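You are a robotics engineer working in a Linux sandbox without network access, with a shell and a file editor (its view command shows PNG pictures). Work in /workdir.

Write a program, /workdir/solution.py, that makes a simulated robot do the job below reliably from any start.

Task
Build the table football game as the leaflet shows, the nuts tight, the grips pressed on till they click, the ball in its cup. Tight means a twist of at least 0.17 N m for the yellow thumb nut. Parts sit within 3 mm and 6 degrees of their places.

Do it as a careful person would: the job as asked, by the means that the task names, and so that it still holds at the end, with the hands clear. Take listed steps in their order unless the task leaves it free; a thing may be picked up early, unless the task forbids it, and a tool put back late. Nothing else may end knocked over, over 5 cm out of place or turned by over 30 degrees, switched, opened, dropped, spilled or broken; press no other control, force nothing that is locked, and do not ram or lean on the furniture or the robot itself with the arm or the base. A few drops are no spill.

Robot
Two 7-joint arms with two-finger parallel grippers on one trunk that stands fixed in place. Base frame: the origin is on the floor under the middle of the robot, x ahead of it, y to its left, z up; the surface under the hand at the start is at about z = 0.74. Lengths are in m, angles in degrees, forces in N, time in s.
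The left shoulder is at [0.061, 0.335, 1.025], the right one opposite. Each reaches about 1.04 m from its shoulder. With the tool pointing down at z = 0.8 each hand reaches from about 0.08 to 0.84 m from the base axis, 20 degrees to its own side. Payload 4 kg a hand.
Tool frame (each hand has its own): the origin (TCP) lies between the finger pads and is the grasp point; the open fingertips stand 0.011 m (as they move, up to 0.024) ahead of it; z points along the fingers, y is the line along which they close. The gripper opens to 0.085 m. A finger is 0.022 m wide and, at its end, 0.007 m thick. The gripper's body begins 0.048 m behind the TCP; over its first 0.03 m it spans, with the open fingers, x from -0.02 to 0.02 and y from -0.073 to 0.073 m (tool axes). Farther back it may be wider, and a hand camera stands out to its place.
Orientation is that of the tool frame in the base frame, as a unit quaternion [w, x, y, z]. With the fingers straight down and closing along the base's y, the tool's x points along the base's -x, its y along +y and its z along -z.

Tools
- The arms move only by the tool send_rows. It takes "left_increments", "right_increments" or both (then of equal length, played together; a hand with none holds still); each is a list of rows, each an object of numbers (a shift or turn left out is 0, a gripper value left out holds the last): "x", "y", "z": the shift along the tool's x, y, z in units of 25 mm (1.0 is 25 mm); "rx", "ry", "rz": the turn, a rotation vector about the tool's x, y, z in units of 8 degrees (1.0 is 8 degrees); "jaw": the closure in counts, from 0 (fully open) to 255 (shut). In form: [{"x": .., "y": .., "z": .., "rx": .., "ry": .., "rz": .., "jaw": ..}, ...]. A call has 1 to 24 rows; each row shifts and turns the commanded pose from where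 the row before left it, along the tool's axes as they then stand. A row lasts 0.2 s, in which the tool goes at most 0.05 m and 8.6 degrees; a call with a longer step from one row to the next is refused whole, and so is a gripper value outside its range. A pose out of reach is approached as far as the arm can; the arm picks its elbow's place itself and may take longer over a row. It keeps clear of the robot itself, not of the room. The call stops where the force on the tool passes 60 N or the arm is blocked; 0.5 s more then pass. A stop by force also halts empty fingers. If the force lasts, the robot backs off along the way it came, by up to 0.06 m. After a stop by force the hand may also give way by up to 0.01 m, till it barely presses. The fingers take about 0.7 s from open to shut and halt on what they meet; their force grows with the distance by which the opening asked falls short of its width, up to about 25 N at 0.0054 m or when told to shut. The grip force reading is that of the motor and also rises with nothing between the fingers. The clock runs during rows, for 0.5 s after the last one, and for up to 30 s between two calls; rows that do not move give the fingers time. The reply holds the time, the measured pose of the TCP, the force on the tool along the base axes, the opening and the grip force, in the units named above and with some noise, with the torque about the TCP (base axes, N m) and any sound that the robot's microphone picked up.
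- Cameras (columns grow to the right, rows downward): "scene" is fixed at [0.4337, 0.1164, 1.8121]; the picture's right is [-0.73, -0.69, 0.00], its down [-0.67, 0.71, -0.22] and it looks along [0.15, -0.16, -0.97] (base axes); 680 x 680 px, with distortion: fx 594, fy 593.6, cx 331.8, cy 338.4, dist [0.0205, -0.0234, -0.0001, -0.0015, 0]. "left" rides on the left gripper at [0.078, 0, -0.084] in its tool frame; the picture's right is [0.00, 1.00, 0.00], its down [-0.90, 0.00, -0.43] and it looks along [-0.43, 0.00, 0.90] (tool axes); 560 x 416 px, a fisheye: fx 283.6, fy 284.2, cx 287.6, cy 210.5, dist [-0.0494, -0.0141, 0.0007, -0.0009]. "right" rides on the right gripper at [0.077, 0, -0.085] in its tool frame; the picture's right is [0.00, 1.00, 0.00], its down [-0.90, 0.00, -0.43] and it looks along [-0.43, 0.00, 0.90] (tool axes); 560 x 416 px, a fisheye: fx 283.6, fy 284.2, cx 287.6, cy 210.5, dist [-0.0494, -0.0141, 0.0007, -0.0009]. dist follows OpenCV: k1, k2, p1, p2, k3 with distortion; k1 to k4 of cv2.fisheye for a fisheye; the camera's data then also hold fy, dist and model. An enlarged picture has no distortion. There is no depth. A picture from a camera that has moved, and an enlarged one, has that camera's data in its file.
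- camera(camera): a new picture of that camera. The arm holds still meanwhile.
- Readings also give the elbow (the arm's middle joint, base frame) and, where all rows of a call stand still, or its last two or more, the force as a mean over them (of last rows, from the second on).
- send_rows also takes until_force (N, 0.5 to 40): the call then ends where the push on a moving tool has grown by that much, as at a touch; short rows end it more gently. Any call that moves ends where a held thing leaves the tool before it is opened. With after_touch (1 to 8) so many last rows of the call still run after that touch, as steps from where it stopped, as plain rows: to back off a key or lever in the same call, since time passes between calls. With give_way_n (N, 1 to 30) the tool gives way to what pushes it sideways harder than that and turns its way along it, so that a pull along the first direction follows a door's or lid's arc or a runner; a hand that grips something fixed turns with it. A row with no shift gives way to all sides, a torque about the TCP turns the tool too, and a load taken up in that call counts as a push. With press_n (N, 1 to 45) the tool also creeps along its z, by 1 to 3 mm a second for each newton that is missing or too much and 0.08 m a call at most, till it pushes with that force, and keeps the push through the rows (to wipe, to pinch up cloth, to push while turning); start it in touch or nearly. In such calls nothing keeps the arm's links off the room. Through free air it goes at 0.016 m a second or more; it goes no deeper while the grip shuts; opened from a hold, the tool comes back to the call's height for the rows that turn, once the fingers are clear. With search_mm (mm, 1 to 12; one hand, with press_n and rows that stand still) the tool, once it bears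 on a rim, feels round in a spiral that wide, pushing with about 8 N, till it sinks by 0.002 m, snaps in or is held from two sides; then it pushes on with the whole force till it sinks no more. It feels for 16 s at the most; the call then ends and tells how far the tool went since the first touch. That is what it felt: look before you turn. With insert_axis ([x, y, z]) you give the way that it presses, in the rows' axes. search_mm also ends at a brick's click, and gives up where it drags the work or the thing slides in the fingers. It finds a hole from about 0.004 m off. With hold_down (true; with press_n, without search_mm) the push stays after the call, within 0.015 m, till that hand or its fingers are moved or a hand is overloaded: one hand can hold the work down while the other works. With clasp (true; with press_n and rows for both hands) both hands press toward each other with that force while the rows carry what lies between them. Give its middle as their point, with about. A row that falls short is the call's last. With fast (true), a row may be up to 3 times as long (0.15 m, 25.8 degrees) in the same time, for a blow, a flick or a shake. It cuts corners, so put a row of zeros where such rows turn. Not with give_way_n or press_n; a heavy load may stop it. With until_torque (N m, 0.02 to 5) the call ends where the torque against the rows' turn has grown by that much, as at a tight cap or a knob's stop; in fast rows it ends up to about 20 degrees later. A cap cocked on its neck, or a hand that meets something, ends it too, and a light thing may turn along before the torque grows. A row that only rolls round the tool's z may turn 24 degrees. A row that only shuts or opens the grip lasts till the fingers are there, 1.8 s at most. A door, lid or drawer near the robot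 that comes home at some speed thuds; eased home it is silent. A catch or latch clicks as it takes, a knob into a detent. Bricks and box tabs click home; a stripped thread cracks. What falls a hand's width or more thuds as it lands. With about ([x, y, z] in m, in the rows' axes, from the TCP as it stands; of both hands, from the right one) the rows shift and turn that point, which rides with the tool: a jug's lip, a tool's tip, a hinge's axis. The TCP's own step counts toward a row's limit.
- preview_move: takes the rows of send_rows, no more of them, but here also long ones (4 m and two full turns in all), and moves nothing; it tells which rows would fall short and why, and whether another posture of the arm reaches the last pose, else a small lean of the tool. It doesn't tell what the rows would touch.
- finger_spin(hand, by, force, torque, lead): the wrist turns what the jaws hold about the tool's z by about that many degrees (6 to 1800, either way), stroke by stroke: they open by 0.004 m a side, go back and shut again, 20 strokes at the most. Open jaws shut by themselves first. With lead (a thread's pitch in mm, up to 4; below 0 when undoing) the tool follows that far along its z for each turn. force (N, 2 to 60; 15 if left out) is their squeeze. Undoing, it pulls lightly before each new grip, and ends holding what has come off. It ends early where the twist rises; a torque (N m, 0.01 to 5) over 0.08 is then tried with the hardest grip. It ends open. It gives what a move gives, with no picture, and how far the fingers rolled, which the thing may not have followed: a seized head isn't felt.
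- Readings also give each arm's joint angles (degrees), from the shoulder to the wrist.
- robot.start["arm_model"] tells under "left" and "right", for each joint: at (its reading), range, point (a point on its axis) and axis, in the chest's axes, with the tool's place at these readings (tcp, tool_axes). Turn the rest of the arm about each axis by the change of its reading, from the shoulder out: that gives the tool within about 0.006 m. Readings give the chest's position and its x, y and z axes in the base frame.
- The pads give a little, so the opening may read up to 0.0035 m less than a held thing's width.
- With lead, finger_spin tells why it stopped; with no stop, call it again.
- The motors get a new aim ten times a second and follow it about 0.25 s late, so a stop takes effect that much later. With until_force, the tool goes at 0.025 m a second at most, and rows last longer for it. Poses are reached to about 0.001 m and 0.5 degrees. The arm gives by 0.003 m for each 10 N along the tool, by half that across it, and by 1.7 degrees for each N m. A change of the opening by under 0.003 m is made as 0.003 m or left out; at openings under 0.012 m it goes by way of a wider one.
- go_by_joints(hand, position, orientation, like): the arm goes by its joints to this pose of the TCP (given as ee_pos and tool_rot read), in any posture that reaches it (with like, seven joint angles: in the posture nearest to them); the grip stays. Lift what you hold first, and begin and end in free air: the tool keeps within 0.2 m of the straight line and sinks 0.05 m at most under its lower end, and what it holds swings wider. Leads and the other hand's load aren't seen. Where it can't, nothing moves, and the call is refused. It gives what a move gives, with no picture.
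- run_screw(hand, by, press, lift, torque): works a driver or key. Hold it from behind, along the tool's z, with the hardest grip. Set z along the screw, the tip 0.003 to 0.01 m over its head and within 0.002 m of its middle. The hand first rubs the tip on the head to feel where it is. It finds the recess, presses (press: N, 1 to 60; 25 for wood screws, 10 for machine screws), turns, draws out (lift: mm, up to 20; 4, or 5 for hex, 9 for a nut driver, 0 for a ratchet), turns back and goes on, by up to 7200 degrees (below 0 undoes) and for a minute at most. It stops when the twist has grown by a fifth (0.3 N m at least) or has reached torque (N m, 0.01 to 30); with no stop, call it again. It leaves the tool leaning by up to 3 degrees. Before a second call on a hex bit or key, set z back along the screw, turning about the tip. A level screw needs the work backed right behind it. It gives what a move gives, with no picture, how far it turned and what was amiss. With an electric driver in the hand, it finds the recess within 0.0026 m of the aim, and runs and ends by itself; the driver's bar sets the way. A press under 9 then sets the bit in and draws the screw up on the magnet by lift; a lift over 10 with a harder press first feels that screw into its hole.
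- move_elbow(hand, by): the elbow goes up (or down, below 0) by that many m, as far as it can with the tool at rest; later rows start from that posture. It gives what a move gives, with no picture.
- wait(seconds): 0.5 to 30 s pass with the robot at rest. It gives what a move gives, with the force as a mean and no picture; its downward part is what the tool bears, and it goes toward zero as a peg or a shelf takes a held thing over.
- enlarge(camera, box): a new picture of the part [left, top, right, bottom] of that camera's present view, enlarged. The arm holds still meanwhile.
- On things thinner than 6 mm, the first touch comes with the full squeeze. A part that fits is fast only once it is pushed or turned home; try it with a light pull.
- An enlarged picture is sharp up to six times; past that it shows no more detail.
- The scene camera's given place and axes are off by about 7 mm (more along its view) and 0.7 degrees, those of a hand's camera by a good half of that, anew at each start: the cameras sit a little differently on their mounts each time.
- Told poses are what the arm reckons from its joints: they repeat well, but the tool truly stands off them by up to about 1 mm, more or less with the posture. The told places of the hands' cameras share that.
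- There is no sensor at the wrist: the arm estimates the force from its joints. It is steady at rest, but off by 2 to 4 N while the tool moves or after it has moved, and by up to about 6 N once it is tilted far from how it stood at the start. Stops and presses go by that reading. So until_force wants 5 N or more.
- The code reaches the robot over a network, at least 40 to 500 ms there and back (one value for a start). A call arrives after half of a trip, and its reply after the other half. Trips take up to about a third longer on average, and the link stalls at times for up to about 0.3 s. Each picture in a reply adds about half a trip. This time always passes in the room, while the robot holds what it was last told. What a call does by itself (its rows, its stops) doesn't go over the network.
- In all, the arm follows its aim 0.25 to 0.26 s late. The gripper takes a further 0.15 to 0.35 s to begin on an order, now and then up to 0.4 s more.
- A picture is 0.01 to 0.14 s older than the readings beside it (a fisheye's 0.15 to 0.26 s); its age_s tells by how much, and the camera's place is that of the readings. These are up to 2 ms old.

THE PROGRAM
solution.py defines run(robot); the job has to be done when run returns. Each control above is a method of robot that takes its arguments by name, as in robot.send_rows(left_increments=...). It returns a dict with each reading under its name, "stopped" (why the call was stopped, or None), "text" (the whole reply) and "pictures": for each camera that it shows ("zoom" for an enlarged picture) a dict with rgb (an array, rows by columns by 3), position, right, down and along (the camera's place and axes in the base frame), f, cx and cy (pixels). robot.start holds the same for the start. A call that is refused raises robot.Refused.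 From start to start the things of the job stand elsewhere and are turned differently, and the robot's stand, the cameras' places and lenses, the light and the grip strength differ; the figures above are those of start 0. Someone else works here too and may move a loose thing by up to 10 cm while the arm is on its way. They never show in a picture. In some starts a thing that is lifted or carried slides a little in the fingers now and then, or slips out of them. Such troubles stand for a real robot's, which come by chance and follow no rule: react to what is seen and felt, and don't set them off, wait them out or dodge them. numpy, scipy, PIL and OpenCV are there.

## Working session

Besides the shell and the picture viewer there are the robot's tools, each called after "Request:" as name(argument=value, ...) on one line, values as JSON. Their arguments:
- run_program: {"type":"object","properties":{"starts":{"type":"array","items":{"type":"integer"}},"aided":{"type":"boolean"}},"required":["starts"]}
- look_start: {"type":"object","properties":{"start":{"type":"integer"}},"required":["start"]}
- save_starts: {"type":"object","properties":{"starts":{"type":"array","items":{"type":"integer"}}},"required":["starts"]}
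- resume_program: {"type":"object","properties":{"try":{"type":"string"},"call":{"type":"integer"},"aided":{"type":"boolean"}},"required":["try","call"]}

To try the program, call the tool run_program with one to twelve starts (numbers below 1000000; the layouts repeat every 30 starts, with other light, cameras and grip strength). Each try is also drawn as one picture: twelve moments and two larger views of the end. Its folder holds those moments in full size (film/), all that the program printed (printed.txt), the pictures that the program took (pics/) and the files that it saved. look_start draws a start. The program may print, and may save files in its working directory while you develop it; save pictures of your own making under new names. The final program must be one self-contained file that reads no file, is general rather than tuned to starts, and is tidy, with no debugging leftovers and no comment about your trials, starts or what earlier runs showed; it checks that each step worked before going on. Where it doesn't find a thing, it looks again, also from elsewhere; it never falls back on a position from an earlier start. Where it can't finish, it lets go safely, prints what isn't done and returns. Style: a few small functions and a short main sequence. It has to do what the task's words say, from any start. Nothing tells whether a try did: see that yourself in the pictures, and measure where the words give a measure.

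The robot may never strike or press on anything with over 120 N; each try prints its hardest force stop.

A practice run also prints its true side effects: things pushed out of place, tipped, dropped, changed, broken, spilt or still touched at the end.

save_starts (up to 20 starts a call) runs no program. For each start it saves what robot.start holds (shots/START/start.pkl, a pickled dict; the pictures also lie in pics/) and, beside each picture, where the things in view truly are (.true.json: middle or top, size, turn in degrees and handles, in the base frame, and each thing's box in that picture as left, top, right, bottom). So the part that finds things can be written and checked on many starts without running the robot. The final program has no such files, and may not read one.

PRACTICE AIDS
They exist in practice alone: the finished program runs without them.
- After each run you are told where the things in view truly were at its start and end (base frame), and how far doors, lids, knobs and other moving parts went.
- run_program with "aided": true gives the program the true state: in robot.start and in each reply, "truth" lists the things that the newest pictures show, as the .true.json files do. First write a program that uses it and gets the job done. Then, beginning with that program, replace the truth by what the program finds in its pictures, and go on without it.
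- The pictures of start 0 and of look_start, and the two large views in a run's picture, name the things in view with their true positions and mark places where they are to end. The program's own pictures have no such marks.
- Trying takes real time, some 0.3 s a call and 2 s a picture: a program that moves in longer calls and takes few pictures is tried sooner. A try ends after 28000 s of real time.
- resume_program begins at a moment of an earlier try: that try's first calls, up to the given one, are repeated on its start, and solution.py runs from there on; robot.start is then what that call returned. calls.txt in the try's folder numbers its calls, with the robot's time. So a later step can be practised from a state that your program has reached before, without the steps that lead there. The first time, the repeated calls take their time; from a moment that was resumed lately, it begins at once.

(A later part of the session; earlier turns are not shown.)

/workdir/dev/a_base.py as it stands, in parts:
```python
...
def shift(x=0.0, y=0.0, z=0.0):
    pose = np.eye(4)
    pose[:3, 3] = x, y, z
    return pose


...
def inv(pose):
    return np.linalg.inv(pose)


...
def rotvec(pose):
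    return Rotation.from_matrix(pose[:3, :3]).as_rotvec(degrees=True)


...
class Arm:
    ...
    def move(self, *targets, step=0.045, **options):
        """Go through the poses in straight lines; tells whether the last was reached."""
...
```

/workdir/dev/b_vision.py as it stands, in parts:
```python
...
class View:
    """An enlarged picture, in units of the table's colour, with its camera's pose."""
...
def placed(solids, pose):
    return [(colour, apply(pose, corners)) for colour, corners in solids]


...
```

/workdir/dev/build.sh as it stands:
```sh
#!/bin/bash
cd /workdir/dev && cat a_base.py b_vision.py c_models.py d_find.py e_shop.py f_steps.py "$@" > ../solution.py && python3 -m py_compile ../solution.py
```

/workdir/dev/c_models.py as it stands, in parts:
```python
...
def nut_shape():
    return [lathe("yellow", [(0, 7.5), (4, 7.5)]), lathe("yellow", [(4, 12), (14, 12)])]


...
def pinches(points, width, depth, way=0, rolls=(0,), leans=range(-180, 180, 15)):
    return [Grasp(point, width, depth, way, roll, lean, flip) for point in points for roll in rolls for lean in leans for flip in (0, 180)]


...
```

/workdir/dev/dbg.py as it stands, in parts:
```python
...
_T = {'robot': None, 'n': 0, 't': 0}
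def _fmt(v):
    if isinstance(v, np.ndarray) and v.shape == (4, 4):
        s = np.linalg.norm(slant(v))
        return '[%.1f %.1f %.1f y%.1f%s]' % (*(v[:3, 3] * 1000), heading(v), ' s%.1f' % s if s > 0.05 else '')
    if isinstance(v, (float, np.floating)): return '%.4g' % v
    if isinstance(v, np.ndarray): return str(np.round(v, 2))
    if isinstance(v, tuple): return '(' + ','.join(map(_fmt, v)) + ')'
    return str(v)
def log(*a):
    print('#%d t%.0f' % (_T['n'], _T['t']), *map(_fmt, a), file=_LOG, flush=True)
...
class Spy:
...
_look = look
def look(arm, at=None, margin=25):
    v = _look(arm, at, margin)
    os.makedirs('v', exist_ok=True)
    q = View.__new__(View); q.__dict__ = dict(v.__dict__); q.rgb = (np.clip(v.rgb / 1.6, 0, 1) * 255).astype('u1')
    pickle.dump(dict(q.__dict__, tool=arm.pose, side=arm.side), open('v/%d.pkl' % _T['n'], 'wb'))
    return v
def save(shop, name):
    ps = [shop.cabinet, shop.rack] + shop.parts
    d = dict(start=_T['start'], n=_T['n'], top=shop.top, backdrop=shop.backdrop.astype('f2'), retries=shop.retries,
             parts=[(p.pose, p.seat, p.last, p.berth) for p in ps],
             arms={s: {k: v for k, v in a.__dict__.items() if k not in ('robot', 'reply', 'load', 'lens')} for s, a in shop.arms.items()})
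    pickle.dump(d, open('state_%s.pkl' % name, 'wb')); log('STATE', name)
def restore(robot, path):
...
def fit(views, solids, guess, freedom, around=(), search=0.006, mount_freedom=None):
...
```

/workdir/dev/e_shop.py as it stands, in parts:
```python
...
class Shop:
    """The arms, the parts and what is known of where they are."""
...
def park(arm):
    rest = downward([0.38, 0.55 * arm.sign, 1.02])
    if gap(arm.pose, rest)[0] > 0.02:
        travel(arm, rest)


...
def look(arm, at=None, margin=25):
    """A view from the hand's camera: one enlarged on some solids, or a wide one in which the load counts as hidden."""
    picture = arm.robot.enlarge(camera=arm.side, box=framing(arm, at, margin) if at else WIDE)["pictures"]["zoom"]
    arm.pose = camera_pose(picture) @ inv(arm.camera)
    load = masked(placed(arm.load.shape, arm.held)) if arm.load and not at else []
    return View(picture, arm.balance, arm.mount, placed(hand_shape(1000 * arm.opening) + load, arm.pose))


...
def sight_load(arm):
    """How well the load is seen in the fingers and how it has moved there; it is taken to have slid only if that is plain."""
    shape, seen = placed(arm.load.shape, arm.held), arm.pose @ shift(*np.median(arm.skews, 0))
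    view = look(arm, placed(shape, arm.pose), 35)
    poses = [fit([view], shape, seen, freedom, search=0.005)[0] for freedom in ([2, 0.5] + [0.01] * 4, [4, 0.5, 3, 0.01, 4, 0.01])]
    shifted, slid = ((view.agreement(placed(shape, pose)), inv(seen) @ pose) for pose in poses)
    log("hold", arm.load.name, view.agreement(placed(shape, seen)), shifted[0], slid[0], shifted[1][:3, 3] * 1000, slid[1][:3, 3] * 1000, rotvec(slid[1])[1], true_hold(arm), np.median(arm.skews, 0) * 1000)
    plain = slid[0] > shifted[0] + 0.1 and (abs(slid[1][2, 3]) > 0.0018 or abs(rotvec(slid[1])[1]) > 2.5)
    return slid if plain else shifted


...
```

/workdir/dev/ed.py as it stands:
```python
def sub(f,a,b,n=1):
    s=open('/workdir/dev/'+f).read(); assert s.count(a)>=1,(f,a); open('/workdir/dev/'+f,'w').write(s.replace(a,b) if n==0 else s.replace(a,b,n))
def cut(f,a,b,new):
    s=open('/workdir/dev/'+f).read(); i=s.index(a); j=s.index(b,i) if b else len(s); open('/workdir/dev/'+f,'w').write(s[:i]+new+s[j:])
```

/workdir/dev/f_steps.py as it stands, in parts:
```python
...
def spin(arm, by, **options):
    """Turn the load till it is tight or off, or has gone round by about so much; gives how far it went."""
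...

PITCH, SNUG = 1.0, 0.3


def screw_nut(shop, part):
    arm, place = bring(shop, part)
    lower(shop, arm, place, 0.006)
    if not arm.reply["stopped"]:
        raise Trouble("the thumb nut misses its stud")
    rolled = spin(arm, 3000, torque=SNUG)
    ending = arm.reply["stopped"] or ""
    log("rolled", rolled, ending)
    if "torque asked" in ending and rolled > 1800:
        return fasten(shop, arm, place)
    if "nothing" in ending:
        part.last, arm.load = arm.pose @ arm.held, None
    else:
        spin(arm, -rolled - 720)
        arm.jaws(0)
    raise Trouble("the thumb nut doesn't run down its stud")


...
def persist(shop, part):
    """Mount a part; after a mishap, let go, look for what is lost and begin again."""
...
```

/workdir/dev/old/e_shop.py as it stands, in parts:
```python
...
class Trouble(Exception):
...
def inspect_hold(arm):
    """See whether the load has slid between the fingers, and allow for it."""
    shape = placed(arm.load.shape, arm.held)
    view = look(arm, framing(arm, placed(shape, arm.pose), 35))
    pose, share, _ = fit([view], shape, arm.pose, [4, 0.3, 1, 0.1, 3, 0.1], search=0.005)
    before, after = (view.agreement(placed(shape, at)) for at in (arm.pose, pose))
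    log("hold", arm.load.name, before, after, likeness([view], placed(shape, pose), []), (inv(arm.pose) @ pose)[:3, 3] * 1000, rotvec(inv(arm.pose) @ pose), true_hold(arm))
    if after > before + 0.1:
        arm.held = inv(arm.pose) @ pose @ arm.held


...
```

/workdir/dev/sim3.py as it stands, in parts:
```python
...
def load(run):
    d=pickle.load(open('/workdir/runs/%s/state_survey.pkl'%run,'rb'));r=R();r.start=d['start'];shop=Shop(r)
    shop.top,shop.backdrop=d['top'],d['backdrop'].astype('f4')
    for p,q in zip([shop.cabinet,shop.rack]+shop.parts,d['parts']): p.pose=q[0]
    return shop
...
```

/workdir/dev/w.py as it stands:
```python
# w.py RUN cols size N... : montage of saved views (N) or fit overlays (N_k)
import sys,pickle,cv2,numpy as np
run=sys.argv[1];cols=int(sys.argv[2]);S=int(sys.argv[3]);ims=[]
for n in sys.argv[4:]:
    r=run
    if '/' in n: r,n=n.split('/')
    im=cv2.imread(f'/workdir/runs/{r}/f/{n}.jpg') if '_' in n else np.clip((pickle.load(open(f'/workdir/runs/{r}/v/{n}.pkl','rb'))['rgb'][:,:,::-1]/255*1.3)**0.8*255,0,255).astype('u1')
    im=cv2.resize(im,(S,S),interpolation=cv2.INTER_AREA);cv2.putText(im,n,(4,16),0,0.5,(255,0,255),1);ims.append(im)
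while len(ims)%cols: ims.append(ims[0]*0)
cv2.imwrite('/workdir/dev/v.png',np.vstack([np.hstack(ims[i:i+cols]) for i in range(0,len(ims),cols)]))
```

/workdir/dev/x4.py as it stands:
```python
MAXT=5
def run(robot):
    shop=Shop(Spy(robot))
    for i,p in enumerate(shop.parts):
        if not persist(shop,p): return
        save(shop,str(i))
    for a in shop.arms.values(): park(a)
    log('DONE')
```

```bash
cd /workdir/runs/027_start66; grep -n "TROUBLE" log.txt | cut -c1-120; awk '/STATE 7/{f=1} f' log.txt | grep -v review | cut -c1-260 | head -70
```

```text
72:#189 t433 TROUBLE the red goal has slid in the fingers
216:#501 t1756 TROUBLE the thumb nut doesn't run down its stud
252:#590 t2090 TROUBLE the thumb nut misses its stud
276:#652 t2206 TROUBLE the thumb nut misses its stud
300:#717 t2326 TROUBLE the thumb nut misses its stud
321:#772 t2428 TROUBLE the thumb nut misses its stud
#428 t839 STATE 7
#428 t839 route thumb nut right 6.438 24 [837.8 -252.3 767.8 y14.8 s15.0] [667.1 -432.7 767.8 y-15.2 s15.0] False
#432 t853 inspect thumb nut 0.4393 0 [841.7 -251.5 740.0 y14.8] (0.001147,2.358e-05)
#436 t861 grasp thumb nut 0.0244 24
#438 t863 hold thumb nut 0.6493 0.7786 0.7681 [-0.01  0.75 -0.  ] [ 2.69  0.62 -1.26] -4.42 no truth [0.13 0.2  0.  ]
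#440 t871 set down r [667.2 -431.9 768.0 y-15.3 s15.4] off [0. 0. 0.] F [2.5 0.2 2.9] T [0.2, 0.56, -0.04] o 0.0244 24.8 J [-11  50  -4  87  11  28 -16] stopped in row 3 (right hand): the force on the tool changed by as much as was asked; the commanded pose no
#442 t874 route thumb nut right 0.2069 24 [672.0 -434.0 768.4 y14.8] [457.2 -182.5 844.5 y59.1] True
#445 t879 inspect thumb nut 0.331 0 [672.1 -434.5 740.0 y14.8] (0.0004707,1.68e-05)
#447 t882 inspect thumb nut 0.3937 0 [672.1 -434.5 740.0 y14.8] (0.0004783,1.862e-05)
#451 t891 grasp thumb nut 0.0239 24
#453 t893 hold thumb nut 0.7197 0.9419 0.9264 [-0.56  0.5  -0.  ] [-0.66  0.44 -2.05] 4.776 no truth [0.11 0.26 0.  ]
#457 t901 cabinet 0.7407 [545.0 -55.5 740.0 y-90.7] [ 1.58 -0.23  0.  ] 0.1886
#458 t901 hold thumb nut 0.5927 0.9261 0.9341 [ 0.29 -0.76 -0.  ] [ 0.24 -0.94 -1.87] 4.002 no truth [0.06 0.41 0.  ]
#463 t909 feel 0 5.176 [-0.62  0.39  5.18] [0.9 1.  1.1]
#465 t912 feel 1 -0.3238 [-0.62  0.29 -0.32] [ 1.3 -0.3  2.9]
#466 t978 KEYS ['stopped', 'text', 'time_s', 'chest position', 'chest axes', 'fingers rolled', 'strokes', 'truth', 'pictures']
#466 t978 spin r [457.4 -183.8 848.0 y168.6 s0.3] off [0. 0. 0.] F [2.8 0.9 0.8] T [-0.03, 0.29, 0.04] o 0.0375 0.1 J [  55   38   52  109  -38   52 -175] None fingers rolled: 970.0 strokes: 6
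#467 t1050 spin r [457.8 -183.8 846.0 y168.6 s0.3] off [0. 0. 0.] F [ 1.7 -0.6  2.3] T [0.02, 0.27, -0.11] o 0.0375 0.2 J [  56   39   54  109  -39   53 -174] None fingers rolled: 900.0 strokes: 6
#468 t1090 spin r [457.3 -183.3 845.5 y-89.8 s0.4] off [0. 0. 0.] F [ 1.3 -0.5  1.3] T [0.33, 0.2, -0.05] o 0.0375 0 J [ 39  32  26 108 -19  45 -92] the twist at the wrist rose to the torque asked for fingers rolled: 297.0 strokes: 4
#468 t1090 rolled 2167 the twist at the wrist rose to the torque asked for
#470 t1093 STATE 8
#470 t1093 route thumb nut right 0.2946 24 [633.1 -380.7 768.4 y0.4] [629.4 -186.5 844.5 y89.3] True
#475 t1104 inspect thumb nut 0.3161 0 [632.6 -380.8 740.0 y0.4] (0.0005717,1.429e-05)
#477 t1106 inspect thumb nut 0.3533 0 [632.7 -381.1 740.0 y0.4] (0.0005652,3.588e-05)
#480 t1114 grasp thumb nut 0.0253 24
#482 t1116 hold thumb nut 0.4962 0.8697 0.8889 [-0.55  0.76 -0.  ] [-0.46  0.79 -0.83] 1.402 no truth [0.06 0.41 0.  ]
#486 t1123 cabinet 0.6643 [544.8 -55.3 740.0 y-90.8] [-0.13 -0.24 -0.  ] -0.05245
#487 t1123 hold thumb nut 0.4665 0.8476 0.868 [ 0.26 -1.16  0.  ] [ 0.15 -1.2  -0.38] 1.043 no truth [0.   0.55 0.  ]
#490 t1129 feel 0 -0.1287 [ 0.02 -0.39 -0.13] [ 0.8 -1.6  2.3]
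#491 t1194 spin r [628.8 -186.0 848.8 y-170.9 s0.2] off [0. 0. 0.] F [ 3.1 -0.9  0. ] T [0.25, 0.5, 0.02] o 0.038 0 J [  33   51   38   72  -32   67 -164] None fingers rolled: 980.0 strokes: 6
#492 t1253 spin r [628.8 -186.4 846.1 y-171.3 s0.3] off [0. 0. 0.] F [ 1.5 -1.4  0.5] T [0.36, 0.3, 0.12] o 0.038 0 J [  33   52   40   72  -33   68 -163] None fingers rolled: 720.0 strokes: 5
#493 t1318 spin r [629.2 -185.4 845.4 y-68.5 s0.3] off [0. 0. 0.] F [ 0.8 -1.7  2. ] T [0.34, 0.07, 0.01] o 0.0375 0.1 J [ 22  48  16  71 -14  62 -73] None fingers rolled: 532.0 strokes: 6
#494 t1390 spin r [629.3 -186.8 846.2 y-171.5 s0.6] off [0. 0. 0.] F [3.1 0.2 1.4] T [0.05, 0.59, -0.1] o 0.0368 0 J [  33   52   40   72  -34   68 -163] None fingers rolled: 640.0 strokes: 7
#495 t1454 spin r [629.7 -187.3 846.2 y-50.9 s0.8] off [0. 0. 0.] F [ 1.8 -0.5  0.6] T [0.12, 0.56, 0.1] o 0.0375 0.2 J [ 19  48  12  71 -11  62 -58] None fingers rolled: 416.0 strokes: 6
#495 t1454 rolled 3288 
#496 t1529 spin r [629.3 -186.8 848.5 y85.5 s0.4] off [0. 0. 0.] F [ 1.6 -1.1  0.6] T [0.26, 0.17, -0.12] o 0.0375 0 J [  4  49 -19  71  16  62  61] None fingers rolled: -680.0 strokes: 7
#497 t1597 spin r [629.4 -186.7 850.9 y-164.7 s0.4] off [0. 0. 0.] F [ 2.9 -1.7  2.1] T [0.38, 0.58, 0.04] o 0.0375 0 J [ -6  55 -43  69  37  69 158] None fingers rolled: -651.0 strokes: 6
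#498 t1666 spin r [629.2 -186.6 853.7 y-164.9 s0.6] off [0. 0. 0.] F [ 1.8 -0.4  1.1] T [0.27, 0.61, -0.06] o 0.0375 0.2 J [ -5  54 -42  70  37  69 157] None fingers rolled: -720.0 strokes: 5
#499 t1736 spin r [629.1 -186.8 856.7 y-154.9 s0.7] off [0. 0. 0.] F [2.8 0.1 0.7] T [0.03, 0.53, -0.01] o 0.0375 0.1 J [ -6  55 -45  70  38  69 166] None fingers rolled: -730.0 strokes: 5
#500 t1755 STOPPED it has come off its thread and is still held
#500 t1755 spin r [628.5 -186.9 862.0 y-155.2 s0.6] off [0. 0. 0.] F [0.4 0.8 1. ] T [0.13, 0.21, -0.04] o 0.0239 24.7 J [ -6  54 -45  70  38  70 166] it has come off its thread and is still held fingers rolled: -180.0 strokes: 2
#501 t1756 TROUBLE the thumb nut doesn't run down its stud
#506 t1771 set down r [633.6 -381.0 775.0 y0.5 s0.1] off [0. 0. 0.] F [-0.2 -0.2  3. ] T [0.08, 0.2, 0.06] o 0.0239 25 J [-4 52  1 77 -2 51  7] stopped in row 3 (right hand): the force on the tool changed by as much as was asked; the commanded pose now lies on
#541 t1833 locate thumb nut (0.6979,[633.5 -382.0 740.0 y30.2]) (0.6979,[633.5 -382.0 740.0 y-149.8]) (0.3481,[633.3 -383.5 754.0 y28.2]) tilted (0,None)
#541 t1833 route thumb nut right 0.2944 24 [633.5 -382.0 768.4 y0.2] [629.0 -186.4 844.5 y89.2] True
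#544 t1840 inspect thumb nut 0.3295 0 [633.0 -381.9 740.0 y-179.8] (0.0005025,1.548e-05)
#546 t1843 inspect thumb nut 0.387 0 [633.0 -382.0 740.0 y-179.8] (0.0004692,2.334e-05)
#549 t1851 grasp thumb nut 0.0239 24
#551 t1853 hold thumb nut 0.8379 0.9343 0.9139 [-0.33  0.42 -0.  ] [-0.33  0.26 -2.09] 4.494 no truth [0.   0.55 0.  ]
#555 t1860 cabinet 0.7095 [545.4 -56.2 740.0 y-91.0] [0.85 0.64 0.  ] -0.2484
#556 t1860 hold thumb nut 0.5092 0.9112 0.9133 [ 0.32 -1.01 -0.  ] [-0.05 -1.26 -1.81] 4.893 no truth [-0.14  0.64 -0.  ]
#559 t1866 feel 0 -0.1308 [-0.17  0.39 -0.13] [ 0.8 -0.2  2.8]
#560 t1931 spin r [629.9 -186.9 848.3 y-170.8 s0.7] off [0. 0. 0.] F [ 2.9 -0.9  0.8] T [0.34, 0.51, 0.07] o 0.0375 0 J [  32   51   38   73  -32   66 -164] None fingers rolled: 980.0 strokes: 6
#561 t1991 spin r [629.9 -186.9 846.7 y-170.7 s0.7] off [0. 0. 0.] F [ 0.6 -0.6  1.4] T [0.2, 0.19, -0.05] o 0.0375 0.1 J [  34   52   40   73  -33   66 -162] None fingers rolled: 720.0 strokes: 5
#562 t2044 spin r [629.6 -187.4 845.0 y-59.5 s0.5] off [0. 0. 0.] F [ 2.9 -1.4  0.5] T [0.11, 0.7, -0.02] o 0.0375 0 J [ 21  48  14  72 -12  61 -65] the twist at the wrist rose to the torque asked for fingers rolled: 476.0 strokes: 5
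#562 t2044 rolled 2176 the twist at the wrist rose to the torque asked for
#564 t2046 STATE 9
#564 t2046 route thumb nut right 0.3252 24 [517.4 -353.5 768.4 y15.4] [461.7 75.3 844.4 y-1.0] True
#569 t2056 inspect thumb nut 0.3614 0 [516.7 -354.1 740.0 y-164.6] (0.0008741,1.698e-05)
#571 t2058 inspect thumb nut 0.4066 0 [516.8 -354.1 740.0 y-164.6] (0.0008684,1.865e-05)
#576 t2069 grasp thumb nut 0.0239 24
#578 t2071 hold thumb nut 0.9371 0.9474 0.9242 [-0.08  0.19 -0.  ] [-0.07  0.13 -1.87] 4.044 no truth [-0.14  0.64 -0.  ]
#582 t2079 cabinet 0.7025 [545.8 -56.5 740.0 y-90.9] [0.3  0.43 0.  ] 0.1428
#583 t2079 hold thumb nut 0.6008 0.9038 0.9457 [ 0.13 -0.76 -0.  ] [ 0.23 -1.09 -2.16] 4.433 no truth [-0.22  0.72 -0.  ]
#588 t2087 feel 0 5.648 [ 0.12 -0.29  5.65] [ 2.5 -1.4  1.5]
#590 t2090 feel 1 -0.05217 [-0.38  1.61 -0.05] [ 0.5 -1.8  6.7]
#590 t2090 TROUBLE the thumb nut misses its stud
#595 t2104 set down r [514.8 -355.7 767.8 y14.9 s0.5] off [0. 0. 0.] F [ 0.  -1.8  1.4] T [0.42, 0.22, 0.02] o 0.0239 24.8 J [-11  43 -12 104  15  35   4] stopped in row 3 (right hand): the force on the tool changed by as much as was asked; the commanded pose 
#626 t2159 locate thumb nut (0.6748,[516.4 -356.9 740.0 y59.5]) (0.6748,[516.4 -356.9 740.0 y-120.5]) (0.3211,[516.4 -366.5 751.9 y88.6 s90.0]) tilted (0,None)
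#626 t2159 route thumb nut right 0.3249 24 [516.4 -356.9 768.4 y-0.5] [461.8 74.8 844.4 y-0.9] True
```

```bash
cd /workdir/runs/027_start66; grep -B12 -A12 "TROUBLE the red goal" log.txt | cut -c1-260
```

```text
#136 t311 review red score bar 0.668
#136 t311 review blue score bar 0.6641
#136 t311 drag 0.7214 right [65.0 -86.0 62.3 y-180.0] [756.2 32.8 740.0 y-93.7] [542.0 -58.0 740.0 y-90.0]
#139 t321 cabinet 0.8938 [755.9 31.1 740.0 y-93.8] [ 1.67 -0.17  0.  ] -0.1366
#153 t358 locate cabinet (0.5415,[544.9 -55.3 740.0 y-90.9]) (0,None) (-0.001193,[543.6 -305.2 740.0 y90.2]) tilted (0,None)
#164 t387 calibrate left 0.8574 [545.2 -53.9 740.0 y-90.8] [0.2 0.2 -2.6 y-0.1 s0.4]
#177 t413 calibrate right 0.8639 [544.9 -55.4 740.0 y-90.8] [-0.9 1.6 -0.1 y0.0 s0.2]
#177 t413 route red goal right 1.299 61 [595.7 -532.2 788.6 y100.9] [547.2 114.1 800.6 y89.2] True
#182 t420 inspect red goal 0.779 0.2006 [598.5 -544.5 740.0 y101.6] (0.0006727,0.6829)
#185 t429 grasp red goal 0.0612 61
#187 t430 hold red goal 0.108 0.1402 0.3219 [ 2.04 -0.36  0.  ] [-5.22 -0.58  4.18] 14.65 TRUE [ 5.26 -2.37 11.75] {'yaw': 102.0, 'tilt': 16} [0.13 0.2  0.  ]
#189 t433 hold red goal 0.12 0.1389 0.3271 [ 2.07 -0.06  0.  ] [-5.07 -0.09  4.38] 14.66 TRUE [ 5.16 -2.48 12.43] {'yaw': 102.0, 'tilt': 16} [0.13 0.2  0.  ]
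#189 t433 TROUBLE the red goal has slid in the fingers
#192 t440 set down r [596.3 -527.0 797.2 y101.5 s14.9] off [0. 0. 0.] F [ 1.6 -0.5  0.4] T [0.04, 0.39, 0.01] o 0.0607 24.9 J [-19  47 -10  87  31  44  92] stopped in row 3 (right hand): the force on the tool changed by as much as was asked; the commanded pose
#214 t476 review cabinet 0.5094
#214 t476 review rack 0.5611
#214 t476 review red goal False
#214 t476 review blue goal 0.7986
#214 t476 review top rail 0.4954
#214 t476 review top rail 0.5695
#214 t476 review thumb nut 0.7565
#214 t476 review thumb nut 0.6649
#214 t476 review thumb nut 0.5716
#214 t476 review thumb nut 0.6247
#214 t476 review red grip 0.7863
```

```bash
cd /workdir/dev; ls ../runs/027_start66/f | grep -E "^(578|583|582|482|487)_"; python3 w.py 027_start66 4 480 578_0 583_0 482_0 487_0; grep -E "feel|TROUBLE|hold thumb" ../runs/027_start66/log.txt | tail -22 | cut -c1-150
```

```text
482_0.jpg
482_1.jpg
487_0.jpg
487_1.jpg
578_0.jpg
578_1.jpg
583_0.jpg
583_1.jpg
#588 t2087 feel 0 5.648 [ 0.12 -0.29  5.65] [ 2.5 -1.4  1.5]
#590 t2090 feel 1 -0.05217 [-0.38  1.61 -0.05] [ 0.5 -1.8  6.7]
#590 t2090 TROUBLE the thumb nut misses its stud
#638 t2183 hold thumb nut 0.6117 0.8979 0.9238 [-0.77  0.27  0.  ] [-0.71  0.2  -0.82] 1.599 no truth [-0.22  0.72 -0.  ]
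#643 t2191 hold thumb nut 0.4865 0.882 0.8836 [ 0.24 -1.01  0.  ] [ 0.72 -0.93 -1.19] 1.118 no truth [-0.25  0.74 -0.  ]
#646 t2196 feel 0 5.747 [0.24 0.5  5.75] [ 1.5 -1.6  1.8]
#648 t2200 feel 1 5.447 [0.84 0.2  5.45] [ 1.7 -1.6  1. ]
#650 t2203 feel 2 5.647 [-0.06 -0.7   5.65] [ 1.1 -1.3  1.7]
#652 t2206 feel 3 -0.3528 [-1.56  0.8  -0.35] [-0.8 -0.9  3.4]
#652 t2206 TROUBLE the thumb nut misses its stud
#702 t2302 hold thumb nut 0.7743 0.9444 0.9495 [-0.09  0.6  -0.  ] [-0.36  0.52 -1.58] 3.988 no truth [-0.25  0.74 -0.  ]
#707 t2310 hold thumb nut 0.4033 0.9256 0.9517 [-0.16 -1.32 -0.  ] [-0.13 -1.4  -2.13] 4.062 no truth [-0.28  0.76 -0.  ]
#711 t2316 feel 0 5.248 [0.23 1.15 5.25] [ 1.9 -0.3  2.6]
#713 t2319 feel 1 5.848 [1.03 0.15 5.85] [ 0.1 -0.3  1.6]
#715 t2323 feel 2 5.648 [ 0.13 -0.85  5.65] [ 1.2 -0.9  2.3]
#717 t2326 feel 3 -0.1523 [-0.87  1.15 -0.15] [ 0.7 -0.6  5.8]
#717 t2326 TROUBLE the thumb nut misses its stud
#761 t2410 hold thumb nut 0.9198 0.9327 0.9189 [-0.1  -0.07 -0.  ] [-0.16 -0.22 -1.98] 4.46 no truth [-0.28  0.76 -0.  ]
#766 t2418 hold thumb nut 0.5994 0.9109 0.9296 [ 0.49 -0.65  0.  ] [ 1.07 -0.89 -2.57] 3.889 no truth [-0.31  0.74 -0.  ]
#770 t2425 feel 0 6.147 [0.34 0.22 6.15] [ 1.5 -0.8  0.5]
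#772 t2428 feel 1 0.1474 [-0.76  1.42  0.15] [-0.7 -1.   5.2]
#772 t2428 TROUBLE the thumb nut misses its stud
```

View /workdir/dev/v.png

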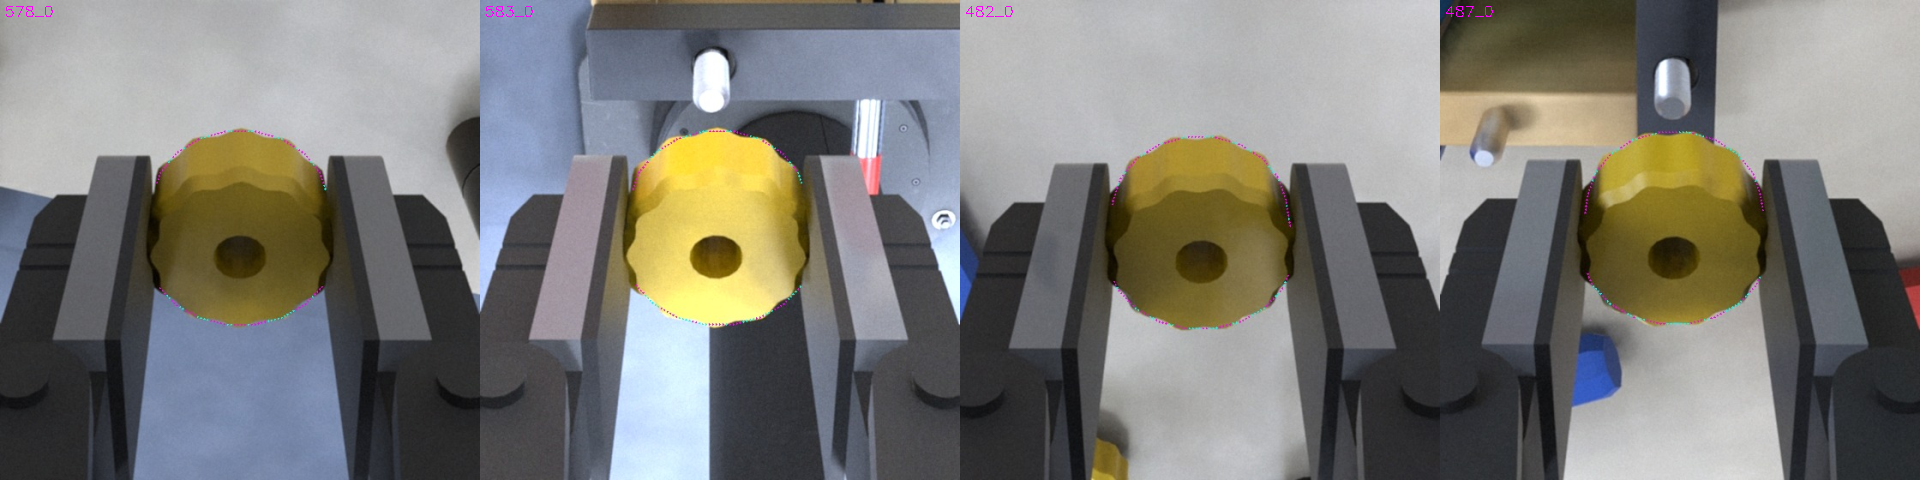

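```bash
cd /workdir/dev; cat > g5.py <<'E'
import pickle,sys,re,glob
for f in 'a_base b_vision c_models d_find'.split(): exec(open('/workdir/dev/'+f+'.py').read())
np.set_printoptions(suppress=True,precision=2,linewidth=200)
for run in sys.argv[1:]:
    out=[]
    for l in open('/workdir/runs/%s/log.txt'%run):
        m=re.match(r'#(\d+) t\d+ hold thumb nut',l)
        if not m: continue
        d=pickle.load(open('/workdir/runs/%s/v/%s.pkl'%(run,m[1]),'rb'));v=View.__new__(View);v.__dict__=dict(d);v.rgb=d['rgb'].astype('f4')/255*1.6
        g=pinches([(0,0,9)],24,4.5,leans=(0,))[0]
        shape=placed(nut_shape(),inv(g.tool))
        p=fit([v],shape,d['tool'],[2,2,.01,.01,.01,.01],search=.005)[0]
        out.append('%.1f'%((inv(d['tool'])@p)[1,3]*1000))
    print(run,' '.join(out))
E
python3 g5.py 027_start66 $(cd ../runs; ls -d 023* 024*)
```

```text
027_start66 -0.2 -0.1 -0.2 -0.1 -0.2 -0.1 -0.1 -0.2 -0.1 -0.0 -0.2 -0.1 -0.2 -0.1 -0.0 -0.1
023_start64 0.5 0.5 1.0
023_start66 -0.5
023_start69 -0.2 0.3 0.3 0.5 0.3 0.5 0.2 0.2 0.5 0.3
023_start76 0.4 0.5 0.4 0.5 0.4 0.6 0.5 0.6 0.7
023_start78 0.3 0.3 0.1 0.5 0.3 0.1 0.2 0.1 0.5 0.2 0.3
023_start80 -0.3 -0.1 0.0 0.0 0.1 0.0 0.3 0.3 0.1 0.2
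023_start82 0.3 0.5
023_start84 -0.5 -0.1 -0.1 -0.0 -0.1 -0.2 0.0 0.2 -0.0
024_start100 0.9 0.9 0.9 0.8 0.9 0.8 0.8
024_start102 
024_start103 -0.2
024_start104 -0.1 0.0 -0.1 -0.1 -0.1 -0.2 -0.0 -0.1 -0.2 -0.1 0.0 0.0
024_start105 
024_start64 0.5 0.6
024_start66 -0.3
024_start82 0.4 0.4
024_start92 0.2 0.9 1.1 0.9 0.9 0.6 0.8 0.7 0.8 0.8 0.7
024_start97 -0.6 -0.3
```

```bash
cd /workdir/runs; for r in 02[0-7]_start*; do echo "$r $(grep -h 'set down' $r/log.txt | head -1 | grep -oE ' o [0-9.]+ [0-9.]+') | $(grep -h ' spin r' $r/log.txt | sed -E 's/.*\] (None|the twist|it has|[a-z]+ [a-z]+).*rolled: ([-0-9]+).*strokes: ([0-9]+)/\2\/\3\1/' | sed 's/None//; s/the twist/!/' | tr '\n' ' ')"; done | grep '/' | cut -c1-200
```

```text
020_start31  o 0.0139 42.4 | 870/6 720/5 579/6! 820/6 720/5 630/6! 980/6 720/5 476/5! 990/6 710/5 486/5! 
020_start33  o 0.0607 30.6 | 870/6 720/5 579/6! 820/6 720/5 639/6! 980/6 720/5 476/5! 980/6 730/5 475/5! 
020_start38  o 0.0744 36.9 | 870/6 900/6 399/5! 830/6 890/6 450/5! 980/6 720/5 476/5! 980/6 730/5 476/5! 
020_start39  o 0.0139 32.9 | 980/6 900/6 270/4! 980/6 900/6 296/4! 820/6 720/5 629/6! 870/6 720/5 579/6! 
020_start41  o 0.0607 27.6 | 870/6 900/6 424/5! 820/6 720/5 630/6! 980/6 720/5 476/5! 990/6 720/5 476/5! 
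020_start47  o 0.0613 40.7 | 990/6 720/5 457/5! 980/6 720/5 475/6! 820/6 900/6 450/5! 870/6 900/6 399/5! 
020_start51  o 0.014 26.1 | 980/6 720/5 504/6! 980/6 900/6 296/4! 820/6 720/5 630/6! 870/6 900/6 425/5! 
020_start53  o 0.0137 34.2 | 870/6 900/6 424/5! 820/6 900/6 450/5! 980/6 720/5 476/5! 990/6 900/6 270/4! 
021_start64  o 0.014 40.9 | 980/6 720/5 476/5! 990/6 720/5 476/5! 870/6 720/5 579/6! 820/6 900/6 450/5! 
021_start66  o 0.0416 24.9 | 980/6 720/5 465/6! 980/6 900/6 296/4! 860/6 900/6 424/5! 820/6 900/6 451/6! 
021_start78  o 0.014 39.7 | 980/6 900/6 286/4! 990/6 900/6 295/4! 860/6 720/5 604/6! 820/6 720/5 655/6! 
021_start80  o 0.0141 35.8 | 980/6 720/5 475/5! 990/6 720/5 450/5! 870/6 720/5 604/6! 820/6 720/5 630/6! 
023_start69  o 0.0416 26.8 | 980/6 900/6 295/4! 990/6 900/6 296/4! 870/6 720/5 575/6! 810/6 730/5 630/6! 
023_start76  o 0.0136 37.8 | 980/6 900/6 296/4! 980/6 720/5 476/5! 870/6 900/6 424/5! 820/6 900/6 450/5! 
023_start78  o 0.014 40.3 | 980/6 720/5 475/5! 990/6 900/6 295/4! 860/6 720/5 604/6! 820/6 720/5 630/6! 
023_start80  o 0.0141 35.6 | 980/6 720/5 475/5! 990/6 720/5 450/5! 870/6 720/5 604/6! 820/6 720/5 630/6! 
023_start84  o 0.0608 23.7 | 980/6 720/5 476/5! 990/6 720/5 451/5! 870/6 720/5 579/6! 820/6 900/6 476/5! 
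024_start100  o 0.0141 26.4 | 980/6 720/5 476/5! 990/6 900/6 296/4! 140/2the grip -751/7 -710/5 
024_start104  o 0.0416 45.1 | 980/6 900/6 296/4! 990/6 720/5 450/5! 870/6 720/5 579/6! 820/6 720/5 630/6! 
024_start92  o 0.0139 36.6 | 980/6 720/5 476/5! 990/6 720/5 476/5! 870/6 720/5 579/6! 820/6 720/5 630/6! 
027_start66  o 0.0416 24.8 | 970/6 900/6 297/4! 980/6 720/5 532/6 640/7 416/6 -680/7 -651/6 -720/5 -730/5 -180/2it has 980/6 720/5 476/5! 
```

```bash
cd /workdir/dev; python3 - <<'E'
from ed import *
sub('e_shop.py','''    shape, seen = placed(arm.load.shape, arm.held), arm.pose @ shift(*np.median(arm.skews, 0))
    view = look(arm, placed(shape, arm.pose), 35)
''','''    shape = placed(arm.load.shape, arm.held)
    view = look(arm, placed(shape, arm.pose), 35)
    seen = arm.pose @ shift(*np.median(arm.skews, 0))
''')
sub('f_steps.py','PITCH, SNUG = 1.0, 0.3','PITCH, SNUG, TIGHT = 1.0, 0.3, 0.22')
sub('f_steps.py','''def screw_nut(shop, part):
''','''def screw_nut(shop, part):
    """Run a nut down till it is snug or, if the fingers slip before that, at least tight."""
''')
sub('f_steps.py','''    if not arm.reply["stopped"]:
        raise Trouble("the thumb nut misses its stud")
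    rolled = spin(arm, 3000, torque=SNUG)
''','''    if (inv(shop.cabinet.pose @ place) @ arm.pose @ arm.held)[2, 3] < 0.004:
        raise Trouble("the thumb nut misses its stud")
    rolled = spin(arm, 2400, torque=SNUG)
    if not arm.reply["stopped"]:
        rolled += spin(arm, 900, torque=TIGHT)
''')
sub('dbg.py','''    v = _look(arm, at, margin)
''','''    before = arm.pose; v = _look(arm, at, margin)
    print(_T['n'], arm.side[0], int(arm.load is not None), _fmt((inv(before) @ arm.pose)[:3, 3] * 1000), _fmt(rotvec(inv(before) @ arm.pose)), _fmt(arm.pose), file=open('drift.txt', 'a'))
''')
E
cat > x6.py <<'E'
MAXT=4
def run(robot):
    shop=restore(robot,'027_start66/state_9.pkl')
    shop.arms['right'].skews=[np.zeros(3)];shop.arms['left'].skews=[np.zeros(3)]
    for i,p in enumerate(shop.parts):
        if p.seat is None:
            if not persist(shop,p): return
            save(shop,str(i))
    for a in shop.arms.values(): park(a)
E
./build.sh dbg.py x4.py
```

```text
(no output)
```

```bash
cd /workdir/dev; cat > x7.py <<'E'
def run(robot):
    shop=Shop(Spy(robot));arm=shop.arms['right']
    for k in range(6):
        arm.move(shift(z=0.06*(-1)**(k+1))@arm.aim); look(arm)
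        if k%2: look(arm)
    arm.move(shift(x=0.05)@arm.aim);look(arm);look(arm)
    print(open('drift.txt').read())
E
./build.sh dbg.py x7.py
```

```text
(no output)
```

Request:
run_program(starts=[66], aided=true)

```text
start 66: the program ran to its end; ended at 14 s after 18 calls; force stops 0; side effects: none; picture: runs/028_start66/film.png
truly, at the start (base frame, m): football cabinet middle [0.741, 0.033, 0.784], turned -94.0 degrees; red defence rod middle [0.713, 0.334, 0.783], turned -90.0 degrees; blue attack rod middle [0.736, 0.294, 0.783], turned 90.0 degrees; red attack rod middle [0.713, 0.426, 0.783], turned -90.0 degrees; blue defence rod middle [0.736, 0.386, 0.783], turned 90.0 degrees; red goal middle [0.651, -0.214, 0.766], turned 101.0 degrees; red score bar middle [0.567, -0.205, 0.757], turned -4.0 degrees; top rail middle [0.503, 0.027, 0.746], turned -92.0 degrees; blue goal middle [0.669, -0.463, 0.766], turned -161.0 degrees; blue score bar middle [0.544, -0.442, 0.757], turned 52.0 degrees; top rail middle [0.595, 0.107, 0.746], turned -88.0 degrees; small ball middle [0.623, 0.36, 0.795], turned -90.0 degrees; red rod grip middle [0.764, -0.314, 0.749], turned -89.0 degrees; blue rod grip middle [0.76, -0.237, 0.749], turned 57.0 degrees; red rod grip middle [0.688, -0.295, 0.749], turned -77.0 degrees; blue rod grip middle [0.588, -0.322, 0.749], turned 109.0 degrees
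truly, at the end (base frame, m): football cabinet middle [0.741, 0.033, 0.784], turned -94.0 degrees; red defence rod middle [0.713, 0.334, 0.783], turned -90.0 degrees; blue attack rod middle [0.736, 0.294, 0.783], turned 90.0 degrees; red attack rod middle [0.713, 0.426, 0.783], turned -90.0 degrees; blue defence rod middle [0.736, 0.386, 0.783], turned 90.0 degrees; red goal middle [0.651, -0.214, 0.766], turned 101.0 degrees; red score bar middle [0.567, -0.205, 0.757], turned -4.0 degrees; top rail middle [0.503, 0.027, 0.746], turned -92.0 degrees; blue goal middle [0.669, -0.463, 0.766], turned -161.0 degrees; blue score bar middle [0.544, -0.442, 0.757], turned 52.0 degrees; top rail middle [0.595, 0.107, 0.746], turned -88.0 degrees; small ball middle [0.623, 0.36, 0.795], turned -90.0 degrees; red rod grip middle [0.764, -0.314, 0.749], turned -89.0 degrees; blue rod grip middle [0.76, -0.237, 0.749], turned 57.0 degrees; red rod grip middle [0.688, -0.295, 0.749], turned -77.0 degrees; blue rod grip middle [0.588, -0.322, 0.749], turned 109.0 degrees
2 r 0 [-0.13 -0.42 -0.33] [ 0.02 -0.02 -0.02] [459.5 -290.9 996.1 y-180.0 s0.1]
4 r 0 [ 0.   -0.43  0.1 ] [ 0.01 -0.    0.01] [459.4 -290.9 1056.2 y180.0 s0.1]
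5 r 0 [0.01 0.01 0.01] [-0.01  0.01  0.  ] [459.4 -290.9 1056.2 y180.0 s0.1]
7 r 0 [ 0.08 -0.32  0.08] [ 0.02 -0.01 -0.  ] [459.1 -291.0 995.8 y-180.0 s0.1]
9 r 0 [ 0.1  -0.03  0.1 ] [-0.   -0.    0.02] [459.4 -290.8 1056.5 y180.0 s0.1]
10 r 0 [0.01 0.01 0.11] [-0.01  0.01 -0.  ] [459.4 -290.8 1056.4 y180.0 s0.1]
12 r 0 [ 0.39 -0.23 -0.01] [ 0.02 -0.01 -0.  ] [459.3 -290.6 996.0 y-180.0 s0.1]
14 r 0 [-0.03 -0.44  0.08] [ 0.01 -0.02  0.02] [459.3 -290.9 1056.4 y180.0 s0.1]
15 r 0 [0.01 0.   0.01] [-0.    0.01  0.  ] [459.3 -290.9 1056.4 y180.0 s0.1]
17 r 0 [ 0.1  -0.23  0.2 ] [ 0.02 -0.    0.  ] [509.4 -290.5 1056.2 y180.0 s0.1]
18 r 0 [ 0.09 -0.   -0.01] [ 0.   -0.01 -0.  ] [509.3 -290.5 1056.2 y180.0 s0.1]
```

```bash
cd /workdir/dev; ./build.sh dbg.py x4.py
```

```text
(no output)
```

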